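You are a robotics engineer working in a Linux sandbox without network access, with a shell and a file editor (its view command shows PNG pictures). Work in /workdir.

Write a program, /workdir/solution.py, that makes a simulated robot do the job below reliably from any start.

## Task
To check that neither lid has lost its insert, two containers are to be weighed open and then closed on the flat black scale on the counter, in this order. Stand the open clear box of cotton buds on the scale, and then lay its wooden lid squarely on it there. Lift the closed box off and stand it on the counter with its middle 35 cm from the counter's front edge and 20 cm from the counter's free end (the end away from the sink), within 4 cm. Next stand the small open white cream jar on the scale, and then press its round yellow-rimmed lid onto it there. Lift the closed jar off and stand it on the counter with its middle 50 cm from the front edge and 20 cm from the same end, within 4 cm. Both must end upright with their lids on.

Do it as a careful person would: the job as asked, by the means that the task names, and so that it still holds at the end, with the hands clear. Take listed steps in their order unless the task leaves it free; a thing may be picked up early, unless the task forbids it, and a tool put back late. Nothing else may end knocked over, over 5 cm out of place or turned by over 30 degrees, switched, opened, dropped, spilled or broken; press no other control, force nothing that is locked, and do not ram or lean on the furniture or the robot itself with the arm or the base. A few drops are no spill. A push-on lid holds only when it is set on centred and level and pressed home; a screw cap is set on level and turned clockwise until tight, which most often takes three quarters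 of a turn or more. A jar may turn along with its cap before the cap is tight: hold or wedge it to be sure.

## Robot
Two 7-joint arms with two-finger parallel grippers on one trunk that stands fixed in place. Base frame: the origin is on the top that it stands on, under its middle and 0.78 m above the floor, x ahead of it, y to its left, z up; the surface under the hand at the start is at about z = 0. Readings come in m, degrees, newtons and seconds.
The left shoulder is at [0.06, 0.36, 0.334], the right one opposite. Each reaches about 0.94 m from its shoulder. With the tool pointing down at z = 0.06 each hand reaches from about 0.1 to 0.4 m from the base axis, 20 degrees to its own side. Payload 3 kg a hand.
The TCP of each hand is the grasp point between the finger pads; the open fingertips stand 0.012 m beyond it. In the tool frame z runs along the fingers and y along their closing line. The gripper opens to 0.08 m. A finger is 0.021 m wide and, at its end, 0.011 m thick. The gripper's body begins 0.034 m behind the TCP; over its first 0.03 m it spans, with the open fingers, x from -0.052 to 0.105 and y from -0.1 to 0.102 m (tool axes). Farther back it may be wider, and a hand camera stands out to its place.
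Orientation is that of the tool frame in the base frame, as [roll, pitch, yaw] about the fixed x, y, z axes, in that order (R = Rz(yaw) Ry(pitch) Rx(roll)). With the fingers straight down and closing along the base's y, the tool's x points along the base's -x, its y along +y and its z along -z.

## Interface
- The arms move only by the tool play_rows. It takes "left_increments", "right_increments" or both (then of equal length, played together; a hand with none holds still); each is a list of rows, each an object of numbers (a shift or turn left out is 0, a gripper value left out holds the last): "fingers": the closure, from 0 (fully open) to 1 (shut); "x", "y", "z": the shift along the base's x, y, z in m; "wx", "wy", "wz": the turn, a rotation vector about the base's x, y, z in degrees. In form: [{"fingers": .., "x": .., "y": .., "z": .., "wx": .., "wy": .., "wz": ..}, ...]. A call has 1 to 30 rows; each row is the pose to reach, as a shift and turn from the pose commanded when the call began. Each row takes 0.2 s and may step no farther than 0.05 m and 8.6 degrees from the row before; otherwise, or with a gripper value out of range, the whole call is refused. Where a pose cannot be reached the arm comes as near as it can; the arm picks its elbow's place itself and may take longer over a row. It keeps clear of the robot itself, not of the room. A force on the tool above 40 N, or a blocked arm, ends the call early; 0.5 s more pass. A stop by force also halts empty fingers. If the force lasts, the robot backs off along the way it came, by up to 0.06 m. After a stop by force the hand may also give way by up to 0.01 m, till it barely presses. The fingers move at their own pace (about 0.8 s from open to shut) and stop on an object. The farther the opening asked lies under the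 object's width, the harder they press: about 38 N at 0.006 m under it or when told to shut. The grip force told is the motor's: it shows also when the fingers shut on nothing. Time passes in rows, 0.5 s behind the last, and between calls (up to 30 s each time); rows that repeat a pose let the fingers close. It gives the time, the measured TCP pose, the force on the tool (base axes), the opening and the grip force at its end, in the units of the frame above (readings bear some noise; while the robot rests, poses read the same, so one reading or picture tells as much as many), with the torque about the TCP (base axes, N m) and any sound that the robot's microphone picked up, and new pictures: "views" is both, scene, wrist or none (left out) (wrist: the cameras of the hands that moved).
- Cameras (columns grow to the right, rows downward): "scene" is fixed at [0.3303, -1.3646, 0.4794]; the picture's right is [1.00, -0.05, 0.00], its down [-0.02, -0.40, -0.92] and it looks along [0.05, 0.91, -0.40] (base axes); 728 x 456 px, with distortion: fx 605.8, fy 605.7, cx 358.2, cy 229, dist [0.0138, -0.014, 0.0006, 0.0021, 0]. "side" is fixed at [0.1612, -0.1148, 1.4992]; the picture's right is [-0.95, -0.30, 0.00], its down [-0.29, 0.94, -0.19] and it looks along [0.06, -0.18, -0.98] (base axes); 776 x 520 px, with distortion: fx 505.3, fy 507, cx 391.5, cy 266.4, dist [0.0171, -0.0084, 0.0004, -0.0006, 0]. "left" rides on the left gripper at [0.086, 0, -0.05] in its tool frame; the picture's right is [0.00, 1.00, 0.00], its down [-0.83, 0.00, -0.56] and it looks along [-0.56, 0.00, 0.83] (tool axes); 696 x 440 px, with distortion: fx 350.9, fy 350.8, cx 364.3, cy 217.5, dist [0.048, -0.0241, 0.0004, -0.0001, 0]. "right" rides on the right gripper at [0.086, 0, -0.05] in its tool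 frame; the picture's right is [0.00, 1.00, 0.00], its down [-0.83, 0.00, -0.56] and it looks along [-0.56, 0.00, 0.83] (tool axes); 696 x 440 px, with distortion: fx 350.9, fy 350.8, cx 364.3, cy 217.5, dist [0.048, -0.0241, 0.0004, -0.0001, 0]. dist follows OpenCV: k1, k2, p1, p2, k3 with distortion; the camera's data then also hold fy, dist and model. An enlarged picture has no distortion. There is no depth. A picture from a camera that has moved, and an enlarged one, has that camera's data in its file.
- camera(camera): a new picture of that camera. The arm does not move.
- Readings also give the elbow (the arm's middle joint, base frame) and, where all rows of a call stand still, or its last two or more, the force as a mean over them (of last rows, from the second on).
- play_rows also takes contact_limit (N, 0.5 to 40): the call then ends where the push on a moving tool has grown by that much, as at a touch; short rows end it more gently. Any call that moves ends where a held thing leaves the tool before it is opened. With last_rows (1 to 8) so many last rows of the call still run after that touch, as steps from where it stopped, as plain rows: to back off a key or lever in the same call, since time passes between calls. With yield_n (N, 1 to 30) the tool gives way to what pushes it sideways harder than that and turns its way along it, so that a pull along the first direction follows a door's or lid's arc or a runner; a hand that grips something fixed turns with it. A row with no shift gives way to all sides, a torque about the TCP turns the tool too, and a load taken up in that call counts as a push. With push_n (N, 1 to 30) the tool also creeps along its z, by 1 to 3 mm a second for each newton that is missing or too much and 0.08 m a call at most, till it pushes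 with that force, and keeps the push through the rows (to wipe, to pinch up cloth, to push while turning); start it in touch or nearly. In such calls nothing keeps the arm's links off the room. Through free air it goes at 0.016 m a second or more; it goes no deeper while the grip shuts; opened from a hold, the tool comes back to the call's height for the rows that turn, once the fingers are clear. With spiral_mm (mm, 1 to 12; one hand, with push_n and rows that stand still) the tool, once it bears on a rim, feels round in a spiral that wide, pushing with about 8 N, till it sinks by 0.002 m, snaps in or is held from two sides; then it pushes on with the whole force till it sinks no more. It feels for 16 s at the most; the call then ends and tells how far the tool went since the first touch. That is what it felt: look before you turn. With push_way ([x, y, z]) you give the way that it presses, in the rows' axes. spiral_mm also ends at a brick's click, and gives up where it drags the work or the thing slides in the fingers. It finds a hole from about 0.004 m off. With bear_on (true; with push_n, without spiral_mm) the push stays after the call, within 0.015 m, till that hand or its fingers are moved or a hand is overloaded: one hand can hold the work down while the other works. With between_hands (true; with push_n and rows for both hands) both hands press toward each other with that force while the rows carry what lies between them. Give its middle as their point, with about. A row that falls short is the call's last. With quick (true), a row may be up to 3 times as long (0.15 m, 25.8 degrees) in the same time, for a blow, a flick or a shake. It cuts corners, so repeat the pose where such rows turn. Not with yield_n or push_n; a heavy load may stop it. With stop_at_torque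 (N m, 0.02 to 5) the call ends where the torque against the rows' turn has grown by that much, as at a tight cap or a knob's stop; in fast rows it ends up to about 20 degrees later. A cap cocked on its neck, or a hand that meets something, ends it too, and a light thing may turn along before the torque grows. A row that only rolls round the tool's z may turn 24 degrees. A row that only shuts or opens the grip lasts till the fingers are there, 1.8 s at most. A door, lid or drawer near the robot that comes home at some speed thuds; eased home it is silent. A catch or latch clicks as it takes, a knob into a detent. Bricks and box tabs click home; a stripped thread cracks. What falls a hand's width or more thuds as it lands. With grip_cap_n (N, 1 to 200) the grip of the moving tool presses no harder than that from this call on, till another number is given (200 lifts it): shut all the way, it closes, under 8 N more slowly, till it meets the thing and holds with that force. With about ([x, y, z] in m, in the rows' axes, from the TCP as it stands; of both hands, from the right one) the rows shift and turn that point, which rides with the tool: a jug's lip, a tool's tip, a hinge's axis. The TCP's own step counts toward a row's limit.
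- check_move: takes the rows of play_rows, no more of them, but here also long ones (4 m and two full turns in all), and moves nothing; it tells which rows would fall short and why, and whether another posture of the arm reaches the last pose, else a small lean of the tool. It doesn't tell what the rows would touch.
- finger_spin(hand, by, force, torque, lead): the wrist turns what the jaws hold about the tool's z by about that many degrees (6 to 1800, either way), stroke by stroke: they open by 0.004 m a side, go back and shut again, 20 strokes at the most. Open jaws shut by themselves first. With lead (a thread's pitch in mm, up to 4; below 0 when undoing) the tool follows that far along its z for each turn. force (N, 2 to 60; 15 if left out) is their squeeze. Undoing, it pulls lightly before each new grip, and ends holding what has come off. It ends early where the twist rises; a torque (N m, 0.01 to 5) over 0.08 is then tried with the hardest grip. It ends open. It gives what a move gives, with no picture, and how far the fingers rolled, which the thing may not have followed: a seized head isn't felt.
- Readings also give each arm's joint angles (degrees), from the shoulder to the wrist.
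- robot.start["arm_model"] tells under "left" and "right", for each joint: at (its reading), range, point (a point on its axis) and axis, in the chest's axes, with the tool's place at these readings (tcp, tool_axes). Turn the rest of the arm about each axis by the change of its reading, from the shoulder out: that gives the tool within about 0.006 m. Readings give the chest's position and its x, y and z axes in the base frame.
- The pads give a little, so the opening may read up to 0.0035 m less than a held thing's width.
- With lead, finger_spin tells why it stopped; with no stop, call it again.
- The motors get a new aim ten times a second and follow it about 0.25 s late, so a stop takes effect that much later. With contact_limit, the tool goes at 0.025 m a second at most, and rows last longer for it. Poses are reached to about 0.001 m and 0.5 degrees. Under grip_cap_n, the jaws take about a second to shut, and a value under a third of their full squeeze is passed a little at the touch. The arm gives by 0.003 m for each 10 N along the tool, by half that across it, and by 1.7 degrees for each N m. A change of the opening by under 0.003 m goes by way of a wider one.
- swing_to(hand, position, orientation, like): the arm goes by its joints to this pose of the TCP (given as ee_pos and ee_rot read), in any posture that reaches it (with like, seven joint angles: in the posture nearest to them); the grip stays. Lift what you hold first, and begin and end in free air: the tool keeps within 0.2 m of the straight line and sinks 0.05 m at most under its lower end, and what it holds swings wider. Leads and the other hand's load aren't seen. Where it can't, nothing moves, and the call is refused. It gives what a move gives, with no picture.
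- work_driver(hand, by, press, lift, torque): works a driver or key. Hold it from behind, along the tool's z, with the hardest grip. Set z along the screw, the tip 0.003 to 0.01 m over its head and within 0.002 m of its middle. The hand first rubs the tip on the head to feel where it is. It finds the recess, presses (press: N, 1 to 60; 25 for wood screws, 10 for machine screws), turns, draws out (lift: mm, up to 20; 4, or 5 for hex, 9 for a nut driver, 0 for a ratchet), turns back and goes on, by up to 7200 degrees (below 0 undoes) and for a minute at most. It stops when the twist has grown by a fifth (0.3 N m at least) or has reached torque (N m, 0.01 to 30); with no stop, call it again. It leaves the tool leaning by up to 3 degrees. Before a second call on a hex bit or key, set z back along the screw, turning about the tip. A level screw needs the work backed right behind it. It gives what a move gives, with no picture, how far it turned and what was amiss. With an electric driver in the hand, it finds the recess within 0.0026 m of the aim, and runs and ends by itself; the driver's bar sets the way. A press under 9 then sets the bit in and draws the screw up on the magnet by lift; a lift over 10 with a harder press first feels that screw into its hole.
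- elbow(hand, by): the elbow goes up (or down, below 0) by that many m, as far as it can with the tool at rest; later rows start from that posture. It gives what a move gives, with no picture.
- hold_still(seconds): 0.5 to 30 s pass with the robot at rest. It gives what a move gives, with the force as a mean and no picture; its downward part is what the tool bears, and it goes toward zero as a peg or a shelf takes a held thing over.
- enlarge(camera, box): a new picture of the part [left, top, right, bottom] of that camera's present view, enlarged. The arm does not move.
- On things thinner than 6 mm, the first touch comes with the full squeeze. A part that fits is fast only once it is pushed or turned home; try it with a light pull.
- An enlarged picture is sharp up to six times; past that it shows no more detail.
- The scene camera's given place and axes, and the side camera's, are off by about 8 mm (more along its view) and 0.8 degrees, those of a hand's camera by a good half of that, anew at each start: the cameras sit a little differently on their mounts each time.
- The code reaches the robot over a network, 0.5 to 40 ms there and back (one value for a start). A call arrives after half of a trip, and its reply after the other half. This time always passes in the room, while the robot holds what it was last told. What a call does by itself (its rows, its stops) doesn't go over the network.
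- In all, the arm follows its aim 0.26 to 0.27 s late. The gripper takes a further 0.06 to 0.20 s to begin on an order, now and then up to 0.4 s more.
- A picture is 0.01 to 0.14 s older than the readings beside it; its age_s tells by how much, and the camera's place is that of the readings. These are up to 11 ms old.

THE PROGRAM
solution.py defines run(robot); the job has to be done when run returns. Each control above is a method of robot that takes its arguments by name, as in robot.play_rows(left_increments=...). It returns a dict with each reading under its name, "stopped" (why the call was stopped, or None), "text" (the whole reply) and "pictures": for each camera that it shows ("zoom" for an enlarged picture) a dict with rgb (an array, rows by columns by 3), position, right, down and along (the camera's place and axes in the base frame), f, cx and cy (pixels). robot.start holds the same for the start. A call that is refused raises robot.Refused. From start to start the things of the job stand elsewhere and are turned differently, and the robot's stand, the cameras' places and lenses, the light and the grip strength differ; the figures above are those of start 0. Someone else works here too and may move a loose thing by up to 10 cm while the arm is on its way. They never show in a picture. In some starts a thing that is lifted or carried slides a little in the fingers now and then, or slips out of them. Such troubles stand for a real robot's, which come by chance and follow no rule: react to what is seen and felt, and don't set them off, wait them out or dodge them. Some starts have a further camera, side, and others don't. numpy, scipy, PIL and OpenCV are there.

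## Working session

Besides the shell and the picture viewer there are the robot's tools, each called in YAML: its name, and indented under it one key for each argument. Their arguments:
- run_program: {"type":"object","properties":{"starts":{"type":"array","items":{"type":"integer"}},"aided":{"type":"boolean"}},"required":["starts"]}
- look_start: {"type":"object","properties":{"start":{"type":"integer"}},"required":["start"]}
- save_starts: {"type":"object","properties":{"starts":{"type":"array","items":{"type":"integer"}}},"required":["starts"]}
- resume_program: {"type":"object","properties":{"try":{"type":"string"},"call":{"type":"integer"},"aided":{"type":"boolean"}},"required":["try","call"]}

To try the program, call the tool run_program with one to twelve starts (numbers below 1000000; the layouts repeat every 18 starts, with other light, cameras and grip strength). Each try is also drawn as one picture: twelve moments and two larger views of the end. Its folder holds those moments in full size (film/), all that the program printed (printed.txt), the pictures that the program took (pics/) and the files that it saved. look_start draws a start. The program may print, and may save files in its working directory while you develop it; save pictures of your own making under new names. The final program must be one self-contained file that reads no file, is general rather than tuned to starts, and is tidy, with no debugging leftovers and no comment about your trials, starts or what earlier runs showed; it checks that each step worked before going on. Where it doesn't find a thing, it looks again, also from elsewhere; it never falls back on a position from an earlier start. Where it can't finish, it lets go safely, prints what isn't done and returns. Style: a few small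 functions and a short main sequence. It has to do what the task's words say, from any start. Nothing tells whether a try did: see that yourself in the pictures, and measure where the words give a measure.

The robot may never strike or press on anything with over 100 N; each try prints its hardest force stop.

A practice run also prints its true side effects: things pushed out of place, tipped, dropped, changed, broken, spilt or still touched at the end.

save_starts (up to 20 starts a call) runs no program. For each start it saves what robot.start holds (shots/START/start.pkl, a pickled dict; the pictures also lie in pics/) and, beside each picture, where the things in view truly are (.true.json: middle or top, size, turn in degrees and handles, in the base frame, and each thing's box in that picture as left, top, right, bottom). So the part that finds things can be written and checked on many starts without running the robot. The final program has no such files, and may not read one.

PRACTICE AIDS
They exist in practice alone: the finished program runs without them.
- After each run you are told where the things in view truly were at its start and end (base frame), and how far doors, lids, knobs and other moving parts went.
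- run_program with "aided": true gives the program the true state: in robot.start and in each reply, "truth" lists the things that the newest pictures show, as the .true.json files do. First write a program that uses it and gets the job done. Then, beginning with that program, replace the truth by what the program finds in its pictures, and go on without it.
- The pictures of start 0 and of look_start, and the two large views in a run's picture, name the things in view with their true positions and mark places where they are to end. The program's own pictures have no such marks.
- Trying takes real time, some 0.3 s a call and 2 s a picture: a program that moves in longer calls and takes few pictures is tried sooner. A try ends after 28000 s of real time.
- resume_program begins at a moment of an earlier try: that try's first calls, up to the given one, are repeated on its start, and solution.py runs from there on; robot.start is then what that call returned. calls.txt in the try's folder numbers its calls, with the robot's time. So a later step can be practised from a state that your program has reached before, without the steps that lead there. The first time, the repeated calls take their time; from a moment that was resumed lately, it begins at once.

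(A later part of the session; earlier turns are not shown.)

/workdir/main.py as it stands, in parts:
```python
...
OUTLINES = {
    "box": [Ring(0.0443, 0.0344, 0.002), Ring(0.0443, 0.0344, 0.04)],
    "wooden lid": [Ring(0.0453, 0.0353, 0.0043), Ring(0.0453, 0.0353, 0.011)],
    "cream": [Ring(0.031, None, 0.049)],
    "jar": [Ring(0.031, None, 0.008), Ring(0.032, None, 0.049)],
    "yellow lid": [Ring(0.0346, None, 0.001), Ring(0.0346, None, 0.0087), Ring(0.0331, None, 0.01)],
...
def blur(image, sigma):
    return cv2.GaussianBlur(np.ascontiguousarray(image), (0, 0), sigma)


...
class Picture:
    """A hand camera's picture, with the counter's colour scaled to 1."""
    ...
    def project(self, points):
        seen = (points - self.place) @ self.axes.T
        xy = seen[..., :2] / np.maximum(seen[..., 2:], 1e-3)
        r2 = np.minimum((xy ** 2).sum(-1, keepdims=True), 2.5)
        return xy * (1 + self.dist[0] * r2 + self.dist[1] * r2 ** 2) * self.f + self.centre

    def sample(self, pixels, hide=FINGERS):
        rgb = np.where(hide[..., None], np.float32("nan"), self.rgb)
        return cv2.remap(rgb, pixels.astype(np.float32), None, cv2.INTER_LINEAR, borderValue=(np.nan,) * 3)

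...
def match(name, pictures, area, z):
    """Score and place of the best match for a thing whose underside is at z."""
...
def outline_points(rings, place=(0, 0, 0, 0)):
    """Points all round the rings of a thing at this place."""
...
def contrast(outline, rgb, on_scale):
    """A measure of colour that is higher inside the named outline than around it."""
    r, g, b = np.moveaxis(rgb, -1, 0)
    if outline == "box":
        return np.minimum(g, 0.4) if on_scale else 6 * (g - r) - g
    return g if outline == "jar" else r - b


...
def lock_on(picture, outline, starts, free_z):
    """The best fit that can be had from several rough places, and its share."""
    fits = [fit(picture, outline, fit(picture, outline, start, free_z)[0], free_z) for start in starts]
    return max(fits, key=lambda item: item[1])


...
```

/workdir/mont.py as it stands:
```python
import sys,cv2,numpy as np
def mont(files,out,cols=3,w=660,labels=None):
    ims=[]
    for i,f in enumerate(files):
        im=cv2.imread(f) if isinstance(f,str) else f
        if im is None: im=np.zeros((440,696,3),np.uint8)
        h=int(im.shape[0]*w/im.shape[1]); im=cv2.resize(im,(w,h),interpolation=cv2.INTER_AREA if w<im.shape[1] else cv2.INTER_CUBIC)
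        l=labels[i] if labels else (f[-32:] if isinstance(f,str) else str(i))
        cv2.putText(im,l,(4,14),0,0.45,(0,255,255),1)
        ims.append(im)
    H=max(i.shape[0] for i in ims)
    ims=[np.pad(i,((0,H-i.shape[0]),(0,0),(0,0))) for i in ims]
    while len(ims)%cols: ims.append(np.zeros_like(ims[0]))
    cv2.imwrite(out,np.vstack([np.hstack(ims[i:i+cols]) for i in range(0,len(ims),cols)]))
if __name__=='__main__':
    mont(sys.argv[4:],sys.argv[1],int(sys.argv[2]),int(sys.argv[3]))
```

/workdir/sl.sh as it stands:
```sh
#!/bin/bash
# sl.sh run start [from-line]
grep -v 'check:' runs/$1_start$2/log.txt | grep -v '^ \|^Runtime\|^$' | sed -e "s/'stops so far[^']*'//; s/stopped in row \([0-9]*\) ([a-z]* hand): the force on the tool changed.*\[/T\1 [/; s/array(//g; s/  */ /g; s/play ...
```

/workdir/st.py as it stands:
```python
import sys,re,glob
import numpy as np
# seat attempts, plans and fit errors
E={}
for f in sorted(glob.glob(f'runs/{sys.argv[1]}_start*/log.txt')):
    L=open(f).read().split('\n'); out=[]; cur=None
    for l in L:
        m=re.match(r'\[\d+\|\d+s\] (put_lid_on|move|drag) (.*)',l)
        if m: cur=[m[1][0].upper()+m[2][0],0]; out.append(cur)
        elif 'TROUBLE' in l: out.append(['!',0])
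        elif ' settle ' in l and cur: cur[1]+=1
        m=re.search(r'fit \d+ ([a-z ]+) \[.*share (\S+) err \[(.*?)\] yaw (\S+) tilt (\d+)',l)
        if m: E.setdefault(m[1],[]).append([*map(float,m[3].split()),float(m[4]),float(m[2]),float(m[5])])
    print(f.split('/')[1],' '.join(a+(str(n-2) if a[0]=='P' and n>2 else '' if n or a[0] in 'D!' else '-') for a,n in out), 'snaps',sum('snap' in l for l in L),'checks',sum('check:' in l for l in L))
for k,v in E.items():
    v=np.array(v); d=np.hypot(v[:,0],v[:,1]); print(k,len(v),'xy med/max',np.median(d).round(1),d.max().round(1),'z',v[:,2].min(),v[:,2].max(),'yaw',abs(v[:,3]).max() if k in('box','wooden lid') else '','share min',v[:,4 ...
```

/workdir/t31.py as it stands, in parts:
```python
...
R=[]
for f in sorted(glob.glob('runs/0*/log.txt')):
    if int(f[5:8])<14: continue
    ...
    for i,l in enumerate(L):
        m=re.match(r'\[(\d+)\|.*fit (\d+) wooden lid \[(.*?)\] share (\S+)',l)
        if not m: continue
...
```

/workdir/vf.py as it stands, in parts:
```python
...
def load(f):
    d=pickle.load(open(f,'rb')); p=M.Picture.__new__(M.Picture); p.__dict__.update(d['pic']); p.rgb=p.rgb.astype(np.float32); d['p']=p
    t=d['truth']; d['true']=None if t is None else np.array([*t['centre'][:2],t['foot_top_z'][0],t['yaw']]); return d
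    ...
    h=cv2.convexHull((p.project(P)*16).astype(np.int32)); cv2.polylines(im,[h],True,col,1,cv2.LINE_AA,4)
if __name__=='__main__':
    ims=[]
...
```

```bash
cd /workdir; python st.py 038 | head -6; cat > sl2.sh <<'E'
#!/bin/bash
./sl.sh $1 $2 | grep -v 'detect\|settle' | awk '!/ fit /{if(p!="")print p; p=""; print} / fit /{p=$0}'
E
chmod +x sl2.sh; W=175 ./sl2.sh 038 201 | sed -n 8,75p
```

```text
038_start152 Mb Pb- Dw Pb1 Mw Mw- ! Mw- ! Mw- ! Mw- ! Mw- ! Mw- ! Mw- ! Mw- ! Mw- ! Mw- ! Mw- ! snaps 0 checks 0
038_start153 Mb Pb- Dw Pb1 Mw Mw- ! Mw- ! Mw- ! Mw- ! Mw- ! Mw- ! Mw- ! Mw- ! Mw- ! Mw- ! Mw- ! snaps 0 checks 0
038_start154 Mb ! Mb Pb ! Pb1 Mw- Mw ! Pb- Dw Pb- Pb1 Mw Mw- ! Mw- ! Mw- ! Mw- ! Mw- ! Mw- ! Mw- ! Mw- ! snaps 0 checks 0
038_start159 Mb Pb ! Pb ! Pb1 Mw Mw ! Mb ! Mb ! Mb Pb ! Pb1 Mw Mj Pj1 My snaps 1 checks 13
038_start180 Mb Pb- Dw Pb1 Mw Mw ! Mb Pb1 Mw Mj Pj1 My snaps 1 checks 1
038_start201 Mb Pb- ! Pb1 Mw Mw ! Mb Pb ! Pb1 Mw Mj Pj1 My snaps 1 checks 0
[34|72s] pr right [0.2762, -0.6926, 0.0461] F [-0.3, 0.2, 0.6] gap 0.0692 T11 
[35|73s] pr right [0.2756, -0.6926, 0.0462] F [-1.1, 0.2, 1.7] gap 0.0692 T3 
[37|76s] fit 6 box [ 0.2744 -0.6919 0.024 45.6 ] share 0.54 
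[40|83s] put_lid_on box
[42|83s] plan 6 right 0 [ 0.633 -0.68 0.016 -18. 0. ] via [0. 0.] lift 0.060 [0. 0.] end [ 0.2744 -0.6919 0.0857 45.6 0. ]
[43|88s] fit 9 box [ 0.2746 -0.6923 0.024 45.8 ] share 0.72 
[44|92s] pr right [0.6345, -0.6799, 0.2841] F [-0.5, 0.6, 0.1] gap 0.0798 stopped in row 19 (right hand): the force on the tool passed its limit 
[44|92s] TROUBLE the right hand did not arrive: stopped in row 19 (right hand): the force on the tool passed its limit at 40 N (the readings are from after the stop); the comm
[60|123s] survey [-0.061 -1.153] wall 0.71 {'sca': [0.275, -0.692, 0.0, 0.0], 'woo': [0.633, -0.68, 0.0, -18.0], 'box': [0.278, -0.695, 0.024, 48.0], 'yel': [0.511, -0.762, 0.
[60|123s] put_lid_on box
[62|123s] plan 9 right 0 [ 0.633 -0.68 0.016 -18. 0. ] via [0. 0.] lift 0.042 [0. 0.] end [ 0.278 -0.6955 0.0857 48. 0. ]
[64|149s] fit 15 wooden lid [ 0.6314 -0.6776 0. -16. ] share 1.00 
[71|159s] pr right [0.6309, -0.6778, 0.016] F [0.7, 0.2, 0.5] gap 0.0798 
[73|162s] grip right 1 0.0709 23.5 [ 0.631 -0.6779 0.0159 -16. -0. ]
[74|166s] fit 17 wooden lid [ 0.2799 -0.6954 0.0839 48.3 ] share 0.72 
[80|172s] pr right [0.2731, -0.6933, 0.0792] F [0.0, -0.1, 0.1] gap 0.0709 
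[82|176s] pr right [0.2764, -0.6907, 0.076] F [-0.3, 0.3, 4.1] gap 0.0709 
[83|177s] pr right [0.2766, -0.6907, 0.0761] F [0.5, 0.9, 1.6] gap 0.0709 T2 
[85|180s] fit 20 wooden lid [ 0.2789 -0.6928 0.0597 46.3 ] share 1.00 
[88|186s] move wooden lid
[90|186s] plan 13 right 0.0405 [ 0.2509 -0.7221 0.0425 -133.7 -50. ] via [0. 0.] lift 0.020 [0. 0.] end [ 0.2539 -0.9733 0.0185 -150. -50. ]
[91|193s] fit 23 wooden lid [ 0.2769 -0.6932 0.0597 46.4 ] share 1.00 
[98|203s] pr right [0.2487, -0.7221, 0.0421] F [0.0, -0.1, 0.2] gap 0.0801 
[103|207s] grip right 1 0.0697 23.0 [ 0.2499 -0.7223 0.0433 -133.7863 -50.1027]
[105|215s] pr right [0.2541, -0.9737, 0.0194] F [-0.4, -0.4, 1.2] gap 0.0697 T19 
[106|216s] pr right [0.2542, -0.9741, 0.0193] F [-0.8, -0.3, 1.3] gap 0.0697 T3 
[108|219s] fit 26 wooden lid [ 0.2882 -0.9522 0.0357 29.3 ] share 1.00 
[108|219s] FORCED
[112|228s] move wooden lid
[114|228s] plan 17 right 0 [ 0.2882 -0.9522 0.0517 29.3 0. ] via [0. 0.] lift 0.020 [0. 0.] end [ 0.439 -0.953 0.016 30. 0. ]
[115|234s] fit 29 wooden lid [ 0.2904 -0.9524 0.0357 29.2 ] share 1.00 
[118|241s] pr right [0.2899, -0.9528, 0.0511] F [-0.8, 0.2, -0.4] gap 0.0803 
[122|245s] grip right 1 0.0709 22.8 [ 0.2904 -0.9523 0.0522 28.8016 -0.3 ]
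[124|253s] pr right [0.4392, -0.9535, 0.0164] F [-0.3, 1.0, 0.7] gap 0.0709 T20 
[125|254s] pr right [0.4394, -0.9536, 0.0165] F [0.8, -1.0, 1.2] gap 0.0709 T3 
[127|256s] fit 32 wooden lid [ 0.4388 -0.9542 0. 30.4 ] share 1.00 
[130|264s] TROUBLE the box or its lid is not found
[143|290s] survey [-0.061 -1.153] wall 0.71 {'sca': [0.275, -0.692, 0.0, 0.0], 'woo': [0.441, -0.956, 0.0, 30.0], 'box': [0.292, -0.953, 0.0, 30.0], 'yel': [0.511, -0.762, 0.0
[143|290s] stand_on_scale box
[143|290s] move box
[145|290s] plan 21 right 0 [ 0.2915 -0.9535 0.022 30. 0. ] via [0. 0.] lift 0.042 [0. 0.] end [ 0.275 -0.692 0.046 60. 0. ]
[146|310s] fit 35 box [ 0.2906 -0.9539 0. 29.9 ] share 0.76 
[152|320s] pr right [0.2907, -0.9538, 0.0219] F [-0.7, -0.9, 0.1] gap 0.08 
[153|322s] grip right 1 0.0697 23.1 [ 0.2908 -0.9539 0.0221 29.8003 -0.1 ]
[155|329s] pr right [0.2757, -0.6927, 0.0461] F [0.6, 1.3, 0.1] gap 0.0697 T12 
[156|330s] pr right [0.275, -0.6922, 0.0458] F [0.0, 0.1, 0.2] gap 0.0697 T3 
[158|333s] fit 38 box [ 0.2749 -0.6922 0.024 59.6 ] share 0.65 
[161|339s] put_lid_on box
[163|339s] plan 25 right 0 [ 0.441 -0.956 0.016 30. 0. ] via [0. 0.] lift 0.042 [0. 0.] end [ 0.2749 -0.6922 0.0857 59.6 0. ]
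[165|350s] fit 44 wooden lid [ 0.4389 -0.9542 0. 30.4 ] share 1.00 
[172|359s] pr right [0.4386, -0.9543, 0.023] F [0.2, 0.3, 0.8] gap 0.0801 T20 
[173|360s] pr right [0.4389, -0.9545, 0.023] F [-1.0, 1.1, 0.8] gap 0.0801 T3 
[173|360s] TROUBLE a finger met something beside the wooden lid
[190|395s] survey [-0.061 -1.153] wall 0.71 {'sca': [0.275, -0.692, 0.0, 0.0], 'woo': [0.369, -0.906, 0.0, 24.0], 'box': [0.275, -0.694, 0.024, 60.0], 'yel': [0.511, -0.762, 0
[190|395s] put_lid_on box
[192|395s] plan 29 right 0 [ 0.369 -0.906 0.016 24. 0. ] via [0. 0.] lift 0.042 [0. 0.] end [ 0.275 -0.694 0.0857 60. 0. ]
[194|424s] fit 50 wooden lid [ 0.3658 -0.9056 0. 23. ] share 1.00 
[200|433s] pr right [0.3659, -0.9061, 0.0156] F [-0.1, 0.1, -0.2] gap 0.0801 
[205|438s] grip right 1 0.0709 23.3 [ 0.3663 -0.9059 0.0152 23.2991 0.5 ]
[206|441s] fit 52 wooden lid [ 0.2742 -0.694 0.0857 60.0016] share 0.66 
[208|444s] pr right [0.2737, -0.6937, 0.0793] F [-0.6, -0.6, -0.6] gap 0.0709 
[210|449s] pr right [0.2761, -0.69, 0.0757] F [-0.4, -0.2, 3.1] gap 0.0709 
[211|450s] pr right [0.2764, -0.6902, 0.0759] F [-0.7, 1.3, 1.5] gap 0.0709 T2 
[213|453s] fit 55 wooden lid [ 0.2763 -0.6896 0.0597 59.8 ] share 1.00 
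[216|459s] move wooden lid
[218|459s] plan 33 right 0.0405 [ 0.2559 -0.7246 0.0425 -120.2 -50. ] via [0. 0.] lift 0.020 [0. 0.] end [ 0.2539 -0.9733 0.0185 -150. -50. ]
[219|466s] fit 58 wooden lid [ 0.2748 -0.6907 0.0597 59.8 ] share 1.00 
[224|474s] pr right [0.2537, -0.7261, 0.0428] F [-0.4, -0.4, 0.3] gap 0.0798 
```

```bash
cd /workdir && W=175 ./sl2.sh 038 154 | sed -n 14,75p; grep -A3 FORCED runs/038_start152/log.txt | cut -c1-250
```

```text
[76|171s] fit 6 box [ 0.4775 0.1065 0. -0.3 ] share 0.74 
[83|180s] pr left [0.4783, 0.106, 0.0224] F [-0.5, -0.1, -0.2] gap 0.0796 
[88|185s] grip left 1 0.0694 31.9 [ 0.4775 0.107 0.0218 -0.4267 15.5 ]
[90|192s] pr left [0.2745, -0.0932, 0.0462] F [-0.3, 0.6, 0.3] gap 0.0694 T12 
[91|193s] pr left [0.274, -0.0929, 0.0465] F [0.0, 0.5, 1.5] gap 0.0694 T4 
[93|196s] fit 9 box [ 0.2737 -0.0926 0.024 -30.2 ] share 0.78 
[96|202s] put_lid_on box
[98|202s] plan 10 left 0 [ 0.616 -0.058 0.016 -24. 0. ] via [0. 0.] lift 0.042 [0. 0.] end [ 0.2737 -0.0926 0.0857 -30.2 0. ]
[100|214s] fit 15 wooden lid [ 0.6183 -0.0589 0. -21.2 ] share 0.94 
[107|224s] pr left [0.6179, -0.059, 0.0159] F [0.3, -0.4, 0.1] gap 0.0802 
[108|226s] grip left 1 0.0002 25.0 [ 0.618 -0.059 0.0157 -21.3 0.1 ]
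[109|228s] TROUBLE the wooden lid is not in the fingers
[133|273s] survey [-0.062 -0.553] wall 0.705 {'sca': [0.274, -0.092, 0.0, 0.0], 'woo': [0.54, -0.006, 0.0, -24.0], 'box': [0.273, -0.094, 0.024, -30.0], 'yel': [0.51, -0.16, 0
[133|273s] put_lid_on box
[135|273s] plan 14 left 0 [ 0.54 -0.006 0.016 -24. 0. ] via [0. 0.] lift 0.042 [0. 0.] end [ 0.2725 -0.094 0.0857 -30. 0. ]
[137|301s] fit 21 wooden lid [ 0.5405 -0.0065 0. -22.2 ] share 0.79 
[144|311s] pr left [0.5396, -0.0071, 0.0165] F [0.1, 0.0, -0.1] gap 0.0798 
[149|316s] grip left 1 0.071 31.8 [ 0.5408 -0.0069 0.0165 -22.2997 0.1 ]
[150|320s] fit 22 wooden lid [ 0.271 -0.0939 0.0771 -30.7 ] share 0.70 
[152|323s] pr left [0.2735, -0.0929, 0.0882] F [0.0, -0.6, -0.9] gap 0.0708 
[154|328s] pr left [0.277, -0.0953, 0.0835] F [0.5, 0.9, 2.9] gap 0.0708 
[155|328s] pr left [0.2765, -0.095, 0.0835] F [0.1, -0.5, 0.3] gap 0.0708 T2 
[157|331s] fit 25 wooden lid [ 0.2764 -0.096 0.0597 -31.8 ] share 0.68 
[160|338s] move wooden lid
[162|338s] plan 18 right 0.0405 [ 0.3108 -0.1173 0.0425 -31.8 -50. ] via [0. 0.] lift 0.020 [0. 0.] end [ 0.3083 -0.3881 0.0185 -60. -50. ]
[163|343s] fit 27 wooden lid [ 0.2754 -0.0948 0.0605 -31.4 ] share 0.66 
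[163|343s] TILTED wooden lid
[166|348s] move wooden lid
[168|348s] plan 21 right 0 [ 0.2754 -0.0948 0.0765 148.6 0. ] via [0. 0.] lift 0.020 [0. 0.] end [ 0.438 -0.353 0.016 15. 0. ]
[170|356s] fit 29 wooden lid [ 0.2748 -0.0934 0.0613 -31. ] share 0.61 
[170|356s] TILTED wooden lid
[177|366s] pr right [0.2748, -0.0932, 0.0783] F [0.2, 0.3, -0.4] gap 0.0801 
[179|369s] grip right 1 0.0709 32.1 [ 0.2747 -0.0933 0.0775 149. -0. ]
[181|379s] pr right [0.4381, -0.3532, 0.0268] F [0.5, -0.1, -0.2] gap 0.0 stopped in row 15 (right hand): the held thing left the tool; the comm 
[181|379s] TROUBLE the right hand lost what it held
[208|428s] survey [-0.062 -0.553] wall 0.705 {'sca': [0.274, -0.092, 0.0, 0.0], 'woo': [0.438, -0.354, 0.0, 18.0], 'box': [0.273, -0.094, 0.024, -30.0], 'yel': [0.51, -0.16, 0
[208|428s] put_lid_on box
[208|428s] plan 23 None
[208|428s] drag wooden lid
[210|459s] fit 32 wooden lid [ 0.4382 -0.3539 0. 15.3 ] share 1.00 
[211|462s] grip right 1 0.0 24.7 [ 0.4455 -0.3542 0.0982 15.2003 -0.1 ]
[213|468s] pr right [0.4437, -0.3536, 0.0231] F [-0.1, -0.5, 0.2] gap 0.0 T18 
[214|469s] pr right [0.444, -0.3541, 0.0231] F [-0.3, 0.2, 0.5] gap 0.0 T3 
[215|470s] pr right [0.4553, -0.3542, 0.0229] F [-0.5, 0.8, 3.3] gap 0.0 stopped in row 4 (right hand): the force on the tool passed its limit 
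[218|474s] fit 35 wooden lid [ 0.4475 -0.3432 0. -74.7 ] share 0.51 
[221|480s] put_lid_on box
[223|480s] plan 27 right 0 [ 0.4475 -0.3432 0.016 105.3 0. ] via [0. 0.] lift 0.042 [0. 0.] end [ 0.2725 -0.094 0.0857 150. 0. ]
[226|494s] fit 41 wooden lid [ 0.4408 -0.3549 0. 15.4 ] share 0.99 
[229|501s] put_lid_on box
[231|501s] plan 30 right 0 [ 0.4408 -0.3549 0.016 15.4 0. ] via [0. 0.] lift 0.042 [0. 0.] end [ 0.2737 -0.0925 0.0857 -29.9 0. ]
[233|512s] fit 47 wooden lid [ 0.4409 -0.3551 0. 15.2 ] share 1.00 
[237|520s] pr right [0.4406, -0.3556, 0.0172] F [0.2, 0.0, 0.5] gap 0.0801 
[240|523s] grip right 1 0.0707 31.5 [ 0.4406 -0.3553 0.016 15.2 -0. ]
[241|528s] fit 49 wooden lid [ 0.2752 -0.0923 0.083 -29.7002] share 0.66 
[247|534s] pr right [0.2702, -0.0907, 0.0791] F [0.7, -0.1, 0.7] gap 0.0707 
[249|539s] pr right [0.2752, -0.0924, 0.0758] F [0.4, -0.4, 4.1] gap 0.0707 
[250|540s] pr right [0.2753, -0.0924, 0.0758] F [0.3, 0.4, 0.1] gap 0.0707 T2 
[252|542s] fit 52 wooden lid [ 0.2757 -0.0927 0.0597 -29.7 ] share 1.00 
[255|549s] move wooden lid
[257|549s] plan 34 right 0.0405 [ 0.3109 -0.1128 0.0425 -29.7 -50. ] via [0. 0.] lift 0.020 [0. 0.] end [ 0.3231 -0.3732 0.0185 -30. -50. ]
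[258|554s] fit 55 wooden lid [ 0.2759 -0.0928 0.0597 -29.6 ] share 1.00 
[264|563s] pr right [0.3117, -0.1118, 0.0431] F [0.9, 0.7, 0.1] gap 0.0799 
[107|220s] FORCED
[110|226s] move wooden lid
[110|226s]   plan 14 None
[110|226s] TROUBLE no hand has a free way to move the wooden lid
```

```bash
cd /workdir && cat vf.py; cat > t32.py <<'E'
from vf import *
import glob,re
from scipy import spatial,ndimage
from scipy.spatial.transform import Rotation
def offs(p,place):
    rings=M.OUTLINES['wooden lid']; offsets=np.arange(-30,30.1,0.25)
    shape=spatial.ConvexHull(p.project(M.outline_points(rings,place)))
    corners=shape.points[np.append(shape.vertices,shape.vertices[0])]
    along=np.append(0,np.cumsum(np.linalg.norm(np.diff(corners,axis=0),axis=1)))
    spots=np.stack([np.interp(np.linspace(0,along[-1],160),along,c) for c in corners.T],-1)
    outward=shape.equations[(spots@shape.equations[:,:2].T+shape.equations[:,2]).argmax(1),:2]
    rgb=p.sample(spots[:,None]+offsets[:,None]*outward[:,None],hide=M.ROW<0)
    drop=np.nan_to_num(-ndimage.gaussian_filter(M.contrast('wooden lid',rgb,0),(1,5),order=(0,1),mode='nearest'))
    close=drop[:,abs(offsets)<5]; return (close.argmax(1)-close.shape[1]//2)/4
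def stats(p,place):
    pl,sh=M.lock_on(p,'wooden lid',[place],True); o=abs(offs(p,pl)); return pl,sh,o.mean(),np.mean(o<1.0),np.mean(o<1.3)
def synth(p,place,roll,pitch,dz):
    P=M.outline_points(M.OUTLINES['wooden lid']); P=Rotation.from_euler('xyz',[roll,pitch,place[3]],True).apply(P)+place[:3]+[0,0,dz]
    px=p.project(P); h=px[spatial.ConvexHull(px).vertices]; m=np.zeros((440*4,696*4),np.uint8); cv2.fillConvexPoly(m,np.round(((h+.5)*4-.5)*16).astype(np.int32),255,8,4)
    m=M.blur(cv2.resize(m,(696,440),interpolation=cv2.INTER_AREA).astype(np.float32)/255,0.8)[...,None]
    q=M.Picture.__new__(M.Picture); q.__dict__.update(p.__dict__); q.rgb=(m*[1,.75,.45]+(1-m)*1+np.random.randn(440,696,3)*.01).astype(np.float32); return q
if __name__=='__main__':
    rows=[]
    for f in sorted(glob.glob('runs/0*/log.txt')):
        if int(f[5:8])<17 or 'start100' in f: continue
        L=[l for l in open(f) if 'check:' not in l]
        for i,l in enumerate(L):
            m=re.match(r'\[(\d+)\|.*fit (\d+) wooden lid \[(.*?)\] share (\S+)',l)
            if not m or ' fit ' in L[i-1] or 'detect' not in L[i-1]: continue
            z=float(m[3].split()[2]); lev=min((0,0.024,0.0357,0.0597,0.085),key=lambda a:abs(a-z))
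            g=f.replace('log.txt',f'fit{int(m[2]):02d}.pkl')
            if lev in (0.0357,0.0597) and glob.glob(g):
                d=load(g); pl,*s=stats(d['p'],d['out'][0]); rows.append((f[5:-8],m[2],lev,'lean' if d['p'].axes[2,2]<-0.9 else 'down',round((pl[2]-lev)*1e3,1),*np.round(s,2)))
    for k in ((0.0597,'down'),(0.0597,'lean'),(0.0357,'lean'),(0.0357,'down')):
        r=sorted([x for x in rows if x[2:4]==k],key=lambda x:-x[6]); print(k,len(r),'median',np.median([x[5:] for x in r],0))
        for x in r[:9]: print('   ',*x[:2],*x[4:])
    for n in (56,50):
        d=load(f'runs/035_start161/fit{n}.pkl'); pl=d['out'][0].copy(); pl[2]=0.0357 if n==56 else 0.0597
        for ro,pi,dz in ((0,0,0),(3.5,0,.002),(-3.5,0,.002),(0,2.7,.002),(0,-2.7,.002),(0,0,.0043),(0,1.5,.001),(0,-1.5,.001)):
            o,*s=stats(synth(d['p'],pl,ro,pi,dz),pl); print(n,ro,pi,round((o[2]-pl[2])*1e3,1),np.round(s,2))
E
python t32.py
```

```text
import sys,pickle,cv2,numpy as np,importlib,warnings
warnings.simplefilter('ignore')
import main as M
from mont import mont
np.set_printoptions(precision=4,suppress=True,linewidth=200)
def load(f):
    d=pickle.load(open(f,'rb')); p=M.Picture.__new__(M.Picture); p.__dict__.update(d['pic']); p.rgb=p.rgb.astype(np.float32); d['p']=p
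    t=d['truth']; d['true']=None if t is None else np.array([*t['centre'][:2],t['foot_top_z'][0],t['yaw']]); return d
def img(d,gain=170,gamma=1): return ((d['p'].rgb.clip(0,None)**gamma*gain).clip(0,255)[...,::-1]).astype(np.uint8).copy()
def draw(im,p,rings,place,col):
    P=M.Rotation.from_euler('z',place[3],True).apply(M.outline_points(rings))+place[:3]
    h=cv2.convexHull((p.project(P)*16).astype(np.int32)); cv2.polylines(im,[h],True,col,1,cv2.LINE_AA,4)
if __name__=='__main__':
    ims=[]
    for a in sys.argv[2:]:
        r,s,n=a.split(':'); d=load(f'runs/{r}_start{s}/fit{int(n):02d}.pkl'); ims.append(img(d,190,float(sys.argv[1])))
    mont(ims,'v/m.png',3 if len(ims)>4 else 2,660 if len(ims)>4 else 900,sys.argv[2:])
(0.0597, 'down') 53 median [1.   0.39 0.99 1.  ]
    018_start122 15 2.1 0.65 1.54 0.46 0.6
    018_start122 17 1.9 0.64 1.54 0.51 0.59
    038_start154 28 1.3 0.61 1.54 0.36 0.56
    035_start161 37 1.7 0.66 1.31 0.32 0.6
    038_start154 23 3.1 0.92 0.77 0.61 0.92
    035_start161 32 3.5 0.99 0.7 0.58 0.96
    017_start97 21 -0.3 1.0 0.67 0.8 0.99
    018_start111 15 0.5 0.99 0.58 0.86 0.99
    018_start110 20 0.5 1.0 0.57 0.81 0.99
(0.0597, 'lean') 49 median [1.   0.33 0.99 1.  ]
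    035_start161 35 1.3 0.38 1.75 0.22 0.34
    038_start154 26 0.9 0.66 1.53 0.36 0.53
    035_start179 21 -0.1 0.99 0.57 0.87 1.0
    035_start151 30 0.4 1.0 0.55 0.97 1.0
    017_start107 18 0.3 1.0 0.54 0.88 1.0
    017_start99 24 0.5 1.0 0.51 0.94 1.0
    018_start116 23 -0.3 1.0 0.51 0.97 1.0
    017_start103 18 0.6 1.0 0.49 0.98 1.0
    018_start113 18 -0.1 1.0 0.49 0.9 1.0
(0.0357, 'lean') 47 median [1.   0.28 1.   1.  ]
    035_start161 56 1.7 0.89 0.7 0.77 0.86
    035_start179 24 -0.9 1.0 0.48 0.94 1.0
    017_start107 21 -0.5 1.0 0.46 0.98 1.0
    018_start116 26 -0.9 1.0 0.46 0.92 1.0
    032_start147 30 -1.3 1.0 0.42 0.97 1.0
    038_start159 33 -0.6 1.0 0.4 0.98 1.0
    018_start123 20 -0.5 1.0 0.39 1.0 1.0
    017_start99 27 -0.5 1.0 0.37 0.99 1.0
    018_start113 21 -0.4 1.0 0.37 1.0 1.0
(0.0357, 'down') 3 median [1.   0.34 1.   1.  ]
    038_start159 36 -0.2 1.0 0.47 0.98 1.0
    038_start201 27 0.5 1.0 0.34 1.0 1.0
    038_start180 30 1.1 1.0 0.31 1.0 1.0
56 0 0 0.3 [1.   0.05 1.   1.  ]
56 3.5 0 2.2 [0.91 0.48 0.85 0.89]
56 -3.5 0 2.2 [0.91 0.52 0.84 0.89]
56 0 2.7 3.7 [0.88 0.82 0.58 0.84]
56 0 -2.7 0.8 [0.86 0.97 0.31 0.84]
56 0 0 4.4 [1.   0.05 1.   1.  ]
56 0 1.5 1.8 [1.   0.48 0.95 1.  ]
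56 0 -1.5 0.2 [1.   0.53 0.84 0.99]
50 0 0 0.2 [1.   0.03 1.   1.  ]
50 3.5 0 2.1 [0.92 0.62 0.79 0.91]
50 -3.5 0 1.9 [0.91 0.63 0.81 0.9 ]
50 0 2.7 3.2 [0.71 1.06 0.52 0.66]
50 0 -2.7 1.0 [0.69 1.13 0.52 0.62]
50 0 0 4.6 [1.   0.09 1.   1.  ]
50 0 1.5 1.6 [1.   0.6  0.74 1.  ]
50 0 -1.5 0.8 [0.98 0.61 0.73 0.9 ]
```

```bash
cd /workdir && W=160 ./sl2.sh 038 159 | awk '/FORCED/{f=1} f' | grep 'plan\|TROUBLE\|move\|put_\|drag\|nudge\|stopped\|survey' | head -40; grep -B3 'out of reach' runs/038_start159/log.txt | cut -c1-200; sed -n 42,46p runs/038_start201/calls.txt
```

```text
[184|384s] move wooden lid
[188|384s] plan 24 left 0 [ 0.2871 -0.2497 0.0517 -29.4 0. ] via [0.15 0.06] lift 0.020 [0. 0.] end [ 0.435 -0.25 0.016 -15. 0. ]
[210|420s] TROUBLE the left hand did not arrive: out of reach
[234|464s] survey [-0.065 -0.447] wall 0.705 {'sca': [0.271, 0.008, 0.0, 0.0], 'woo': [0.437, -0.248, 0.0, -12.0], 'box': [0.286, -0.249, 0.0, -30.0], 'yel': [0
[234|464s] move box
[240|464s] plan 36 left 0 [ 0.286 -0.249 0.022 -30. 0. ] via [0.15 0.06] lift 0.042 [0. 0.] end [0.271 0.008 0.046 0. 0. ]
[255|513s] pr left [0.2829, -0.1943, 0.0635] F [-1.0, -0.4, 0.4] gap 0.0 stopped in row 7 (left hand): the held thing left the tool; the comman 
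[255|513s] TROUBLE the left hand lost what it held
[282|564s] survey [-0.065 -0.447] wall 0.705 {'sca': [0.271, 0.008, 0.0, 0.0], 'woo': [0.435, -0.248, 0.0, -12.0], 'box': [0.286, -0.247, 0.0, -36.0], 'yel': [0
[282|564s] move box
[286|564s] plan 42 left 0 [ 0.286 -0.2475 0.022 -216. -15. ] via [0. 0.] lift 0.042 [0. 0.] end [ 0.271 0.008 0.046 -180. -15. ]
[301|612s] pr left [0.2774, -0.1199, 0.0654] F [0.6, -0.5, -0.5] gap 0.0 stopped in row 11 (left hand): the held thing left the tool; the comma 
[301|612s] TROUBLE the left hand lost what it held
[329|665s] survey [-0.065 -0.447] wall 0.705 {'sca': [0.271, 0.008, 0.0, 0.0], 'woo': [0.437, -0.248, 0.0, -18.0], 'box': [0.28, -0.193, 0.0, -36.0], 'yel': [0.
[339|716s] nudged ('box', 'scale')
[361|756s] survey [-0.065 -0.447] wall 0.705 {'sca': [0.271, 0.008, 0.0, 0.0], 'woo': [0.437, -0.248, 0.0, -18.0], 'box': [0.277, -0.213, 0.0, -24.0], 'yel': [0
[361|756s] move box
[363|756s] plan 48 left 0 [ 0.277 -0.213 0.022 -204. 0. ] via [0. 0.] lift 0.042 [0. 0.] end [ 0.271 0.008 0.046 -180. 0. ]
[384|816s] put_lid_on box
[386|816s] plan 52 right 0 [ 0.437 -0.248 0.016 -18. 0. ] via [0. 0.] lift 0.042 [0. 0.] end [0.272 0.0078 0.0857 0.1 0. ]
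[397|840s] pr right [0.4134, -0.1691, 0.0623] F [0.0, -0.6, 0.0] gap 0.0 stopped in row 8 (right hand): the held thing left the tool; the comma 
[397|840s] TROUBLE the right hand lost what it held
[422|885s] survey [-0.065 -0.447] wall 0.705 {'sca': [0.271, 0.008, 0.0, 0.0], 'woo': [0.441, -0.242, 0.0, -18.0], 'box': [0.27, 0.005, 0.024, 0.0], 'yel': [0.5
[422|885s] put_lid_on box
[424|885s] plan 56 right 0 [ 0.441 -0.242 0.016 -18. 0. ] via [0. 0.] lift 0.042 [0. 0.] end [0.2695 0.0045 0.0857 0. 0. ]
[450|948s] move wooden lid
[452|948s] plan 60 right 0.0405 [ 0.3142 0.0094 0.0425 -0.2 -50. ] via [0. 0.] lift 0.020 [0. 0.] end [ 0.2955 -0.2861 0.0185 -75. -50. ]
[468|983s] move jar
[471|983s] plan 65 right 0 [ 0.213 0.216 0.036 90. 0. ] via [0.1 0. ] lift 0.042 [0. 0.] end [ 0.271 0.008 0.06 90. 0. ]
[488|1020s] put_lid_on jar
[490|1020s] plan 69 left 0 [ 0.509 -0.06 0.0145 -45. 0. ] via [0. 0.] lift 0.042 [0. 0.] end [ 0.271 0.0077 0.0915 -45. 0. ]
[516|1068s] move yellow lid
[518|1068s] plan 73 right 0 [ 0.2695 0.0093 0.07 30. 0. ] via [0. 0.] lift 0.020 [0. 0.] end [ 0.435 -0.247 0.046 30. 0. ]
[561|1146s] survey [-0.068 -0.447] wall 0.705 {'sca': [0.272, 0.008, 0.0, 0.0], 'woo': [0.286, -0.244, 0.036, -72.0], 'yel': [0.436, -0.246, 0.043, 0.0]} [[-4.9
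      check: left hand would fall short: row 2 (row 2: the arm would meet the other arm; short by 0.045 m and 0.0 degrees; another posture of the arm reaches the last pose)
      check: left hand would fall short: row 2 (row 2: the arm would meet the other arm; short by 0.045 m and 0.0 degrees; another posture of the arm reaches the last pose)
      check: left hand would fall short: row 2 (row 2: the arm would meet the other arm; short by 0.045 m and 0.0 degrees; another posture of the arm reaches the last pose)
[210|420s]    play_rows left [0.4346, -0.2498, 0.2573] F [1.3, 0.5, 0.7] gap 0.08  ['left hand out of reach, approached as far as the arm can: row 5 (row 5: the arm would meet the other arm; short by 
[210|420s] TROUBLE the left hand did not arrive: out of reach
42 83.1 s check_move
43 87.6 s play_rows
44 92.3 s play_rows
45 92.4 s check_move
46 96.5 s play_rows
```

```bash
cd /workdir && grep -h -B4 -A2 'passed its limit' runs/027_start134/log.txt runs/038_start154/log.txt runs/038_start201/log.txt | grep -v 'fit\|detect' | cut -c1-260; grep -l 'passed its limit' runs/*/log.txt; for s in 165 183; do grep -A1 'put_lid_on box' runs/035_start$s/log.txt | cut -c1-200; done; ls runs/038_start201/film runs/038_start201/pics | head -40; cat runs/038_start201/pics/0*_scene.json | head -c 600
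```

```text
[221|548s]    play_rows right [0.4087, -0.2861, 0.0336] F [0.5, 0.9, 0.0] gap 0.0 stopped in row 11 (right hand): the force on the tool changed by as mu []
[222|549s]    play_rows right [0.4102, -0.2851, 0.034] F [0.9, -0.9, 0.8] gap 0.0 stopped in row 2 (right hand): the force on the tool changed by as muc []
[223|550s]    play_rows right [0.4088, -0.2849, 0.0334] F [-0.4, -0.7, -0.7] gap 0.0 stopped in row 2 (right hand): the force on the tool changed by as muc []
[224|552s]    play_rows right [0.4081, -0.283, 0.0228] F [0.6, -0.2, 1.1] gap 0.0 stopped in row 7 (right hand): the force on the tool changed by as muc []
[225|556s]    play_rows right [0.4282, -0.3584, 0.023] F [0.2, 0.1, 1.0] gap 0.0 stopped in row 14 (right hand): the force on the tool passed its limit []
[227|559s]   grip right 0 0.0801 0.0 [  0.429   -0.3606   0.0992 104.9      0.1   ]
--
[211|462s]   grip right 1 0.0 24.7 [ 0.4455 -0.3542  0.0982 15.2003 -0.1   ]
[213|468s]    play_rows right [0.4437, -0.3536, 0.0231] F [-0.1, -0.5, 0.2] gap 0.0 stopped in row 18 (right hand): the force on the tool changed by as mu []
[214|469s]    play_rows right [0.444, -0.3541, 0.0231] F [-0.3, 0.2, 0.5] gap 0.0 stopped in row 3 (right hand): the force on the tool changed by as muc []
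[215|470s]    play_rows right [0.4553, -0.3542, 0.0229] F [-0.5, 0.8, 3.3] gap 0.0 stopped in row 4 (right hand): the force on the tool passed its limit  []
[217|473s]   grip right 0 0.0801 0.0 [ 0.4831 -0.3543  0.097  14.8998  0.1   ]
--
[44|92s]    play_rows right [0.6345, -0.6799, 0.2841] F [-0.5, 0.6, 0.1] gap 0.0798 stopped in row 19 (right hand): the force on the tool passed its limit []
[44|92s] TROUBLE the right hand did not arrive: stopped in row 19 (right hand): the force on the tool passed its limit at 40 N (the readings are from after the stop); the commanded pose is now the measured one
[60|123s] survey [-0.061 -1.153] wall 0.71 {'sca': [0.275, -0.692, 0.0, 0.0], 'woo': [0.633, -0.68, 0.0, -18.0], 'box': [0.278, -0.695, 0.024, 48.0], 'yel': [0.511, -0.762, 0.0, 0.0], 'jar': [0.111, -0.228, 0.0, 0.0]} [None, [0.8, 2.5, -2.9]]
[60|123s] put_lid_on box
runs/010_start36/log.txt
runs/027_start134/log.txt
runs/038_start154/log.txt
runs/038_start201/log.txt
[41|87s] put_lid_on box
[43|87s]   plan 6 right 0 [  0.625  -0.676   0.016 -18.      0.   ] via [0. 0.] lift 0.060 [0. 0.] end [ 0.2712 -0.6877  0.0857 44.4     0.    ]
[41|86s] put_lid_on box
[43|86s]   plan 6 right 0 [  0.63   -0.68    0.016 -18.      0.   ] via [0. 0.] lift 0.042 [0. 0.] end [ 0.274  -0.6938  0.0857 45.1     0.    ]
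runs/038_start201/film:
00_0s.png
01_21s.png
02_50s.png
03_83s.png
04_109s.png
05_149s.png
06_186s.png
07_234s.png
08_304s.png
09_414s.png
10_522s.png
11_640s.png

runs/038_start201/pics:
000_left.json
000_left.png
000_right.json
000_right.png
000_scene.json
000_scene.png
000_side.json
000_side.png
006_left.json
006_left.png
009_right.json
009_right.png
011_right.json
011_right.png
013_right.json
013_right.png
014_right.json
014_right.png
015_right.json
015_right.png
017_right.json
017_right.png
018_right.json
018_right.png
019_right.json
{"position": [-0.9866, -0.3833, 0.5735], "right": [-0.035, -0.9994, 0.0], "down": [-0.3154, 0.011, -0.9489], "along": [0.9483, -0.0332, -0.3156], "f": 605.8, "cx": 358.2, "cy": 229.0, "fy": 605.7, "dist": [0.0138, -0.014, 0.0006, 0.0021, 0], "model": "radial", "age_s": 0.061}
```

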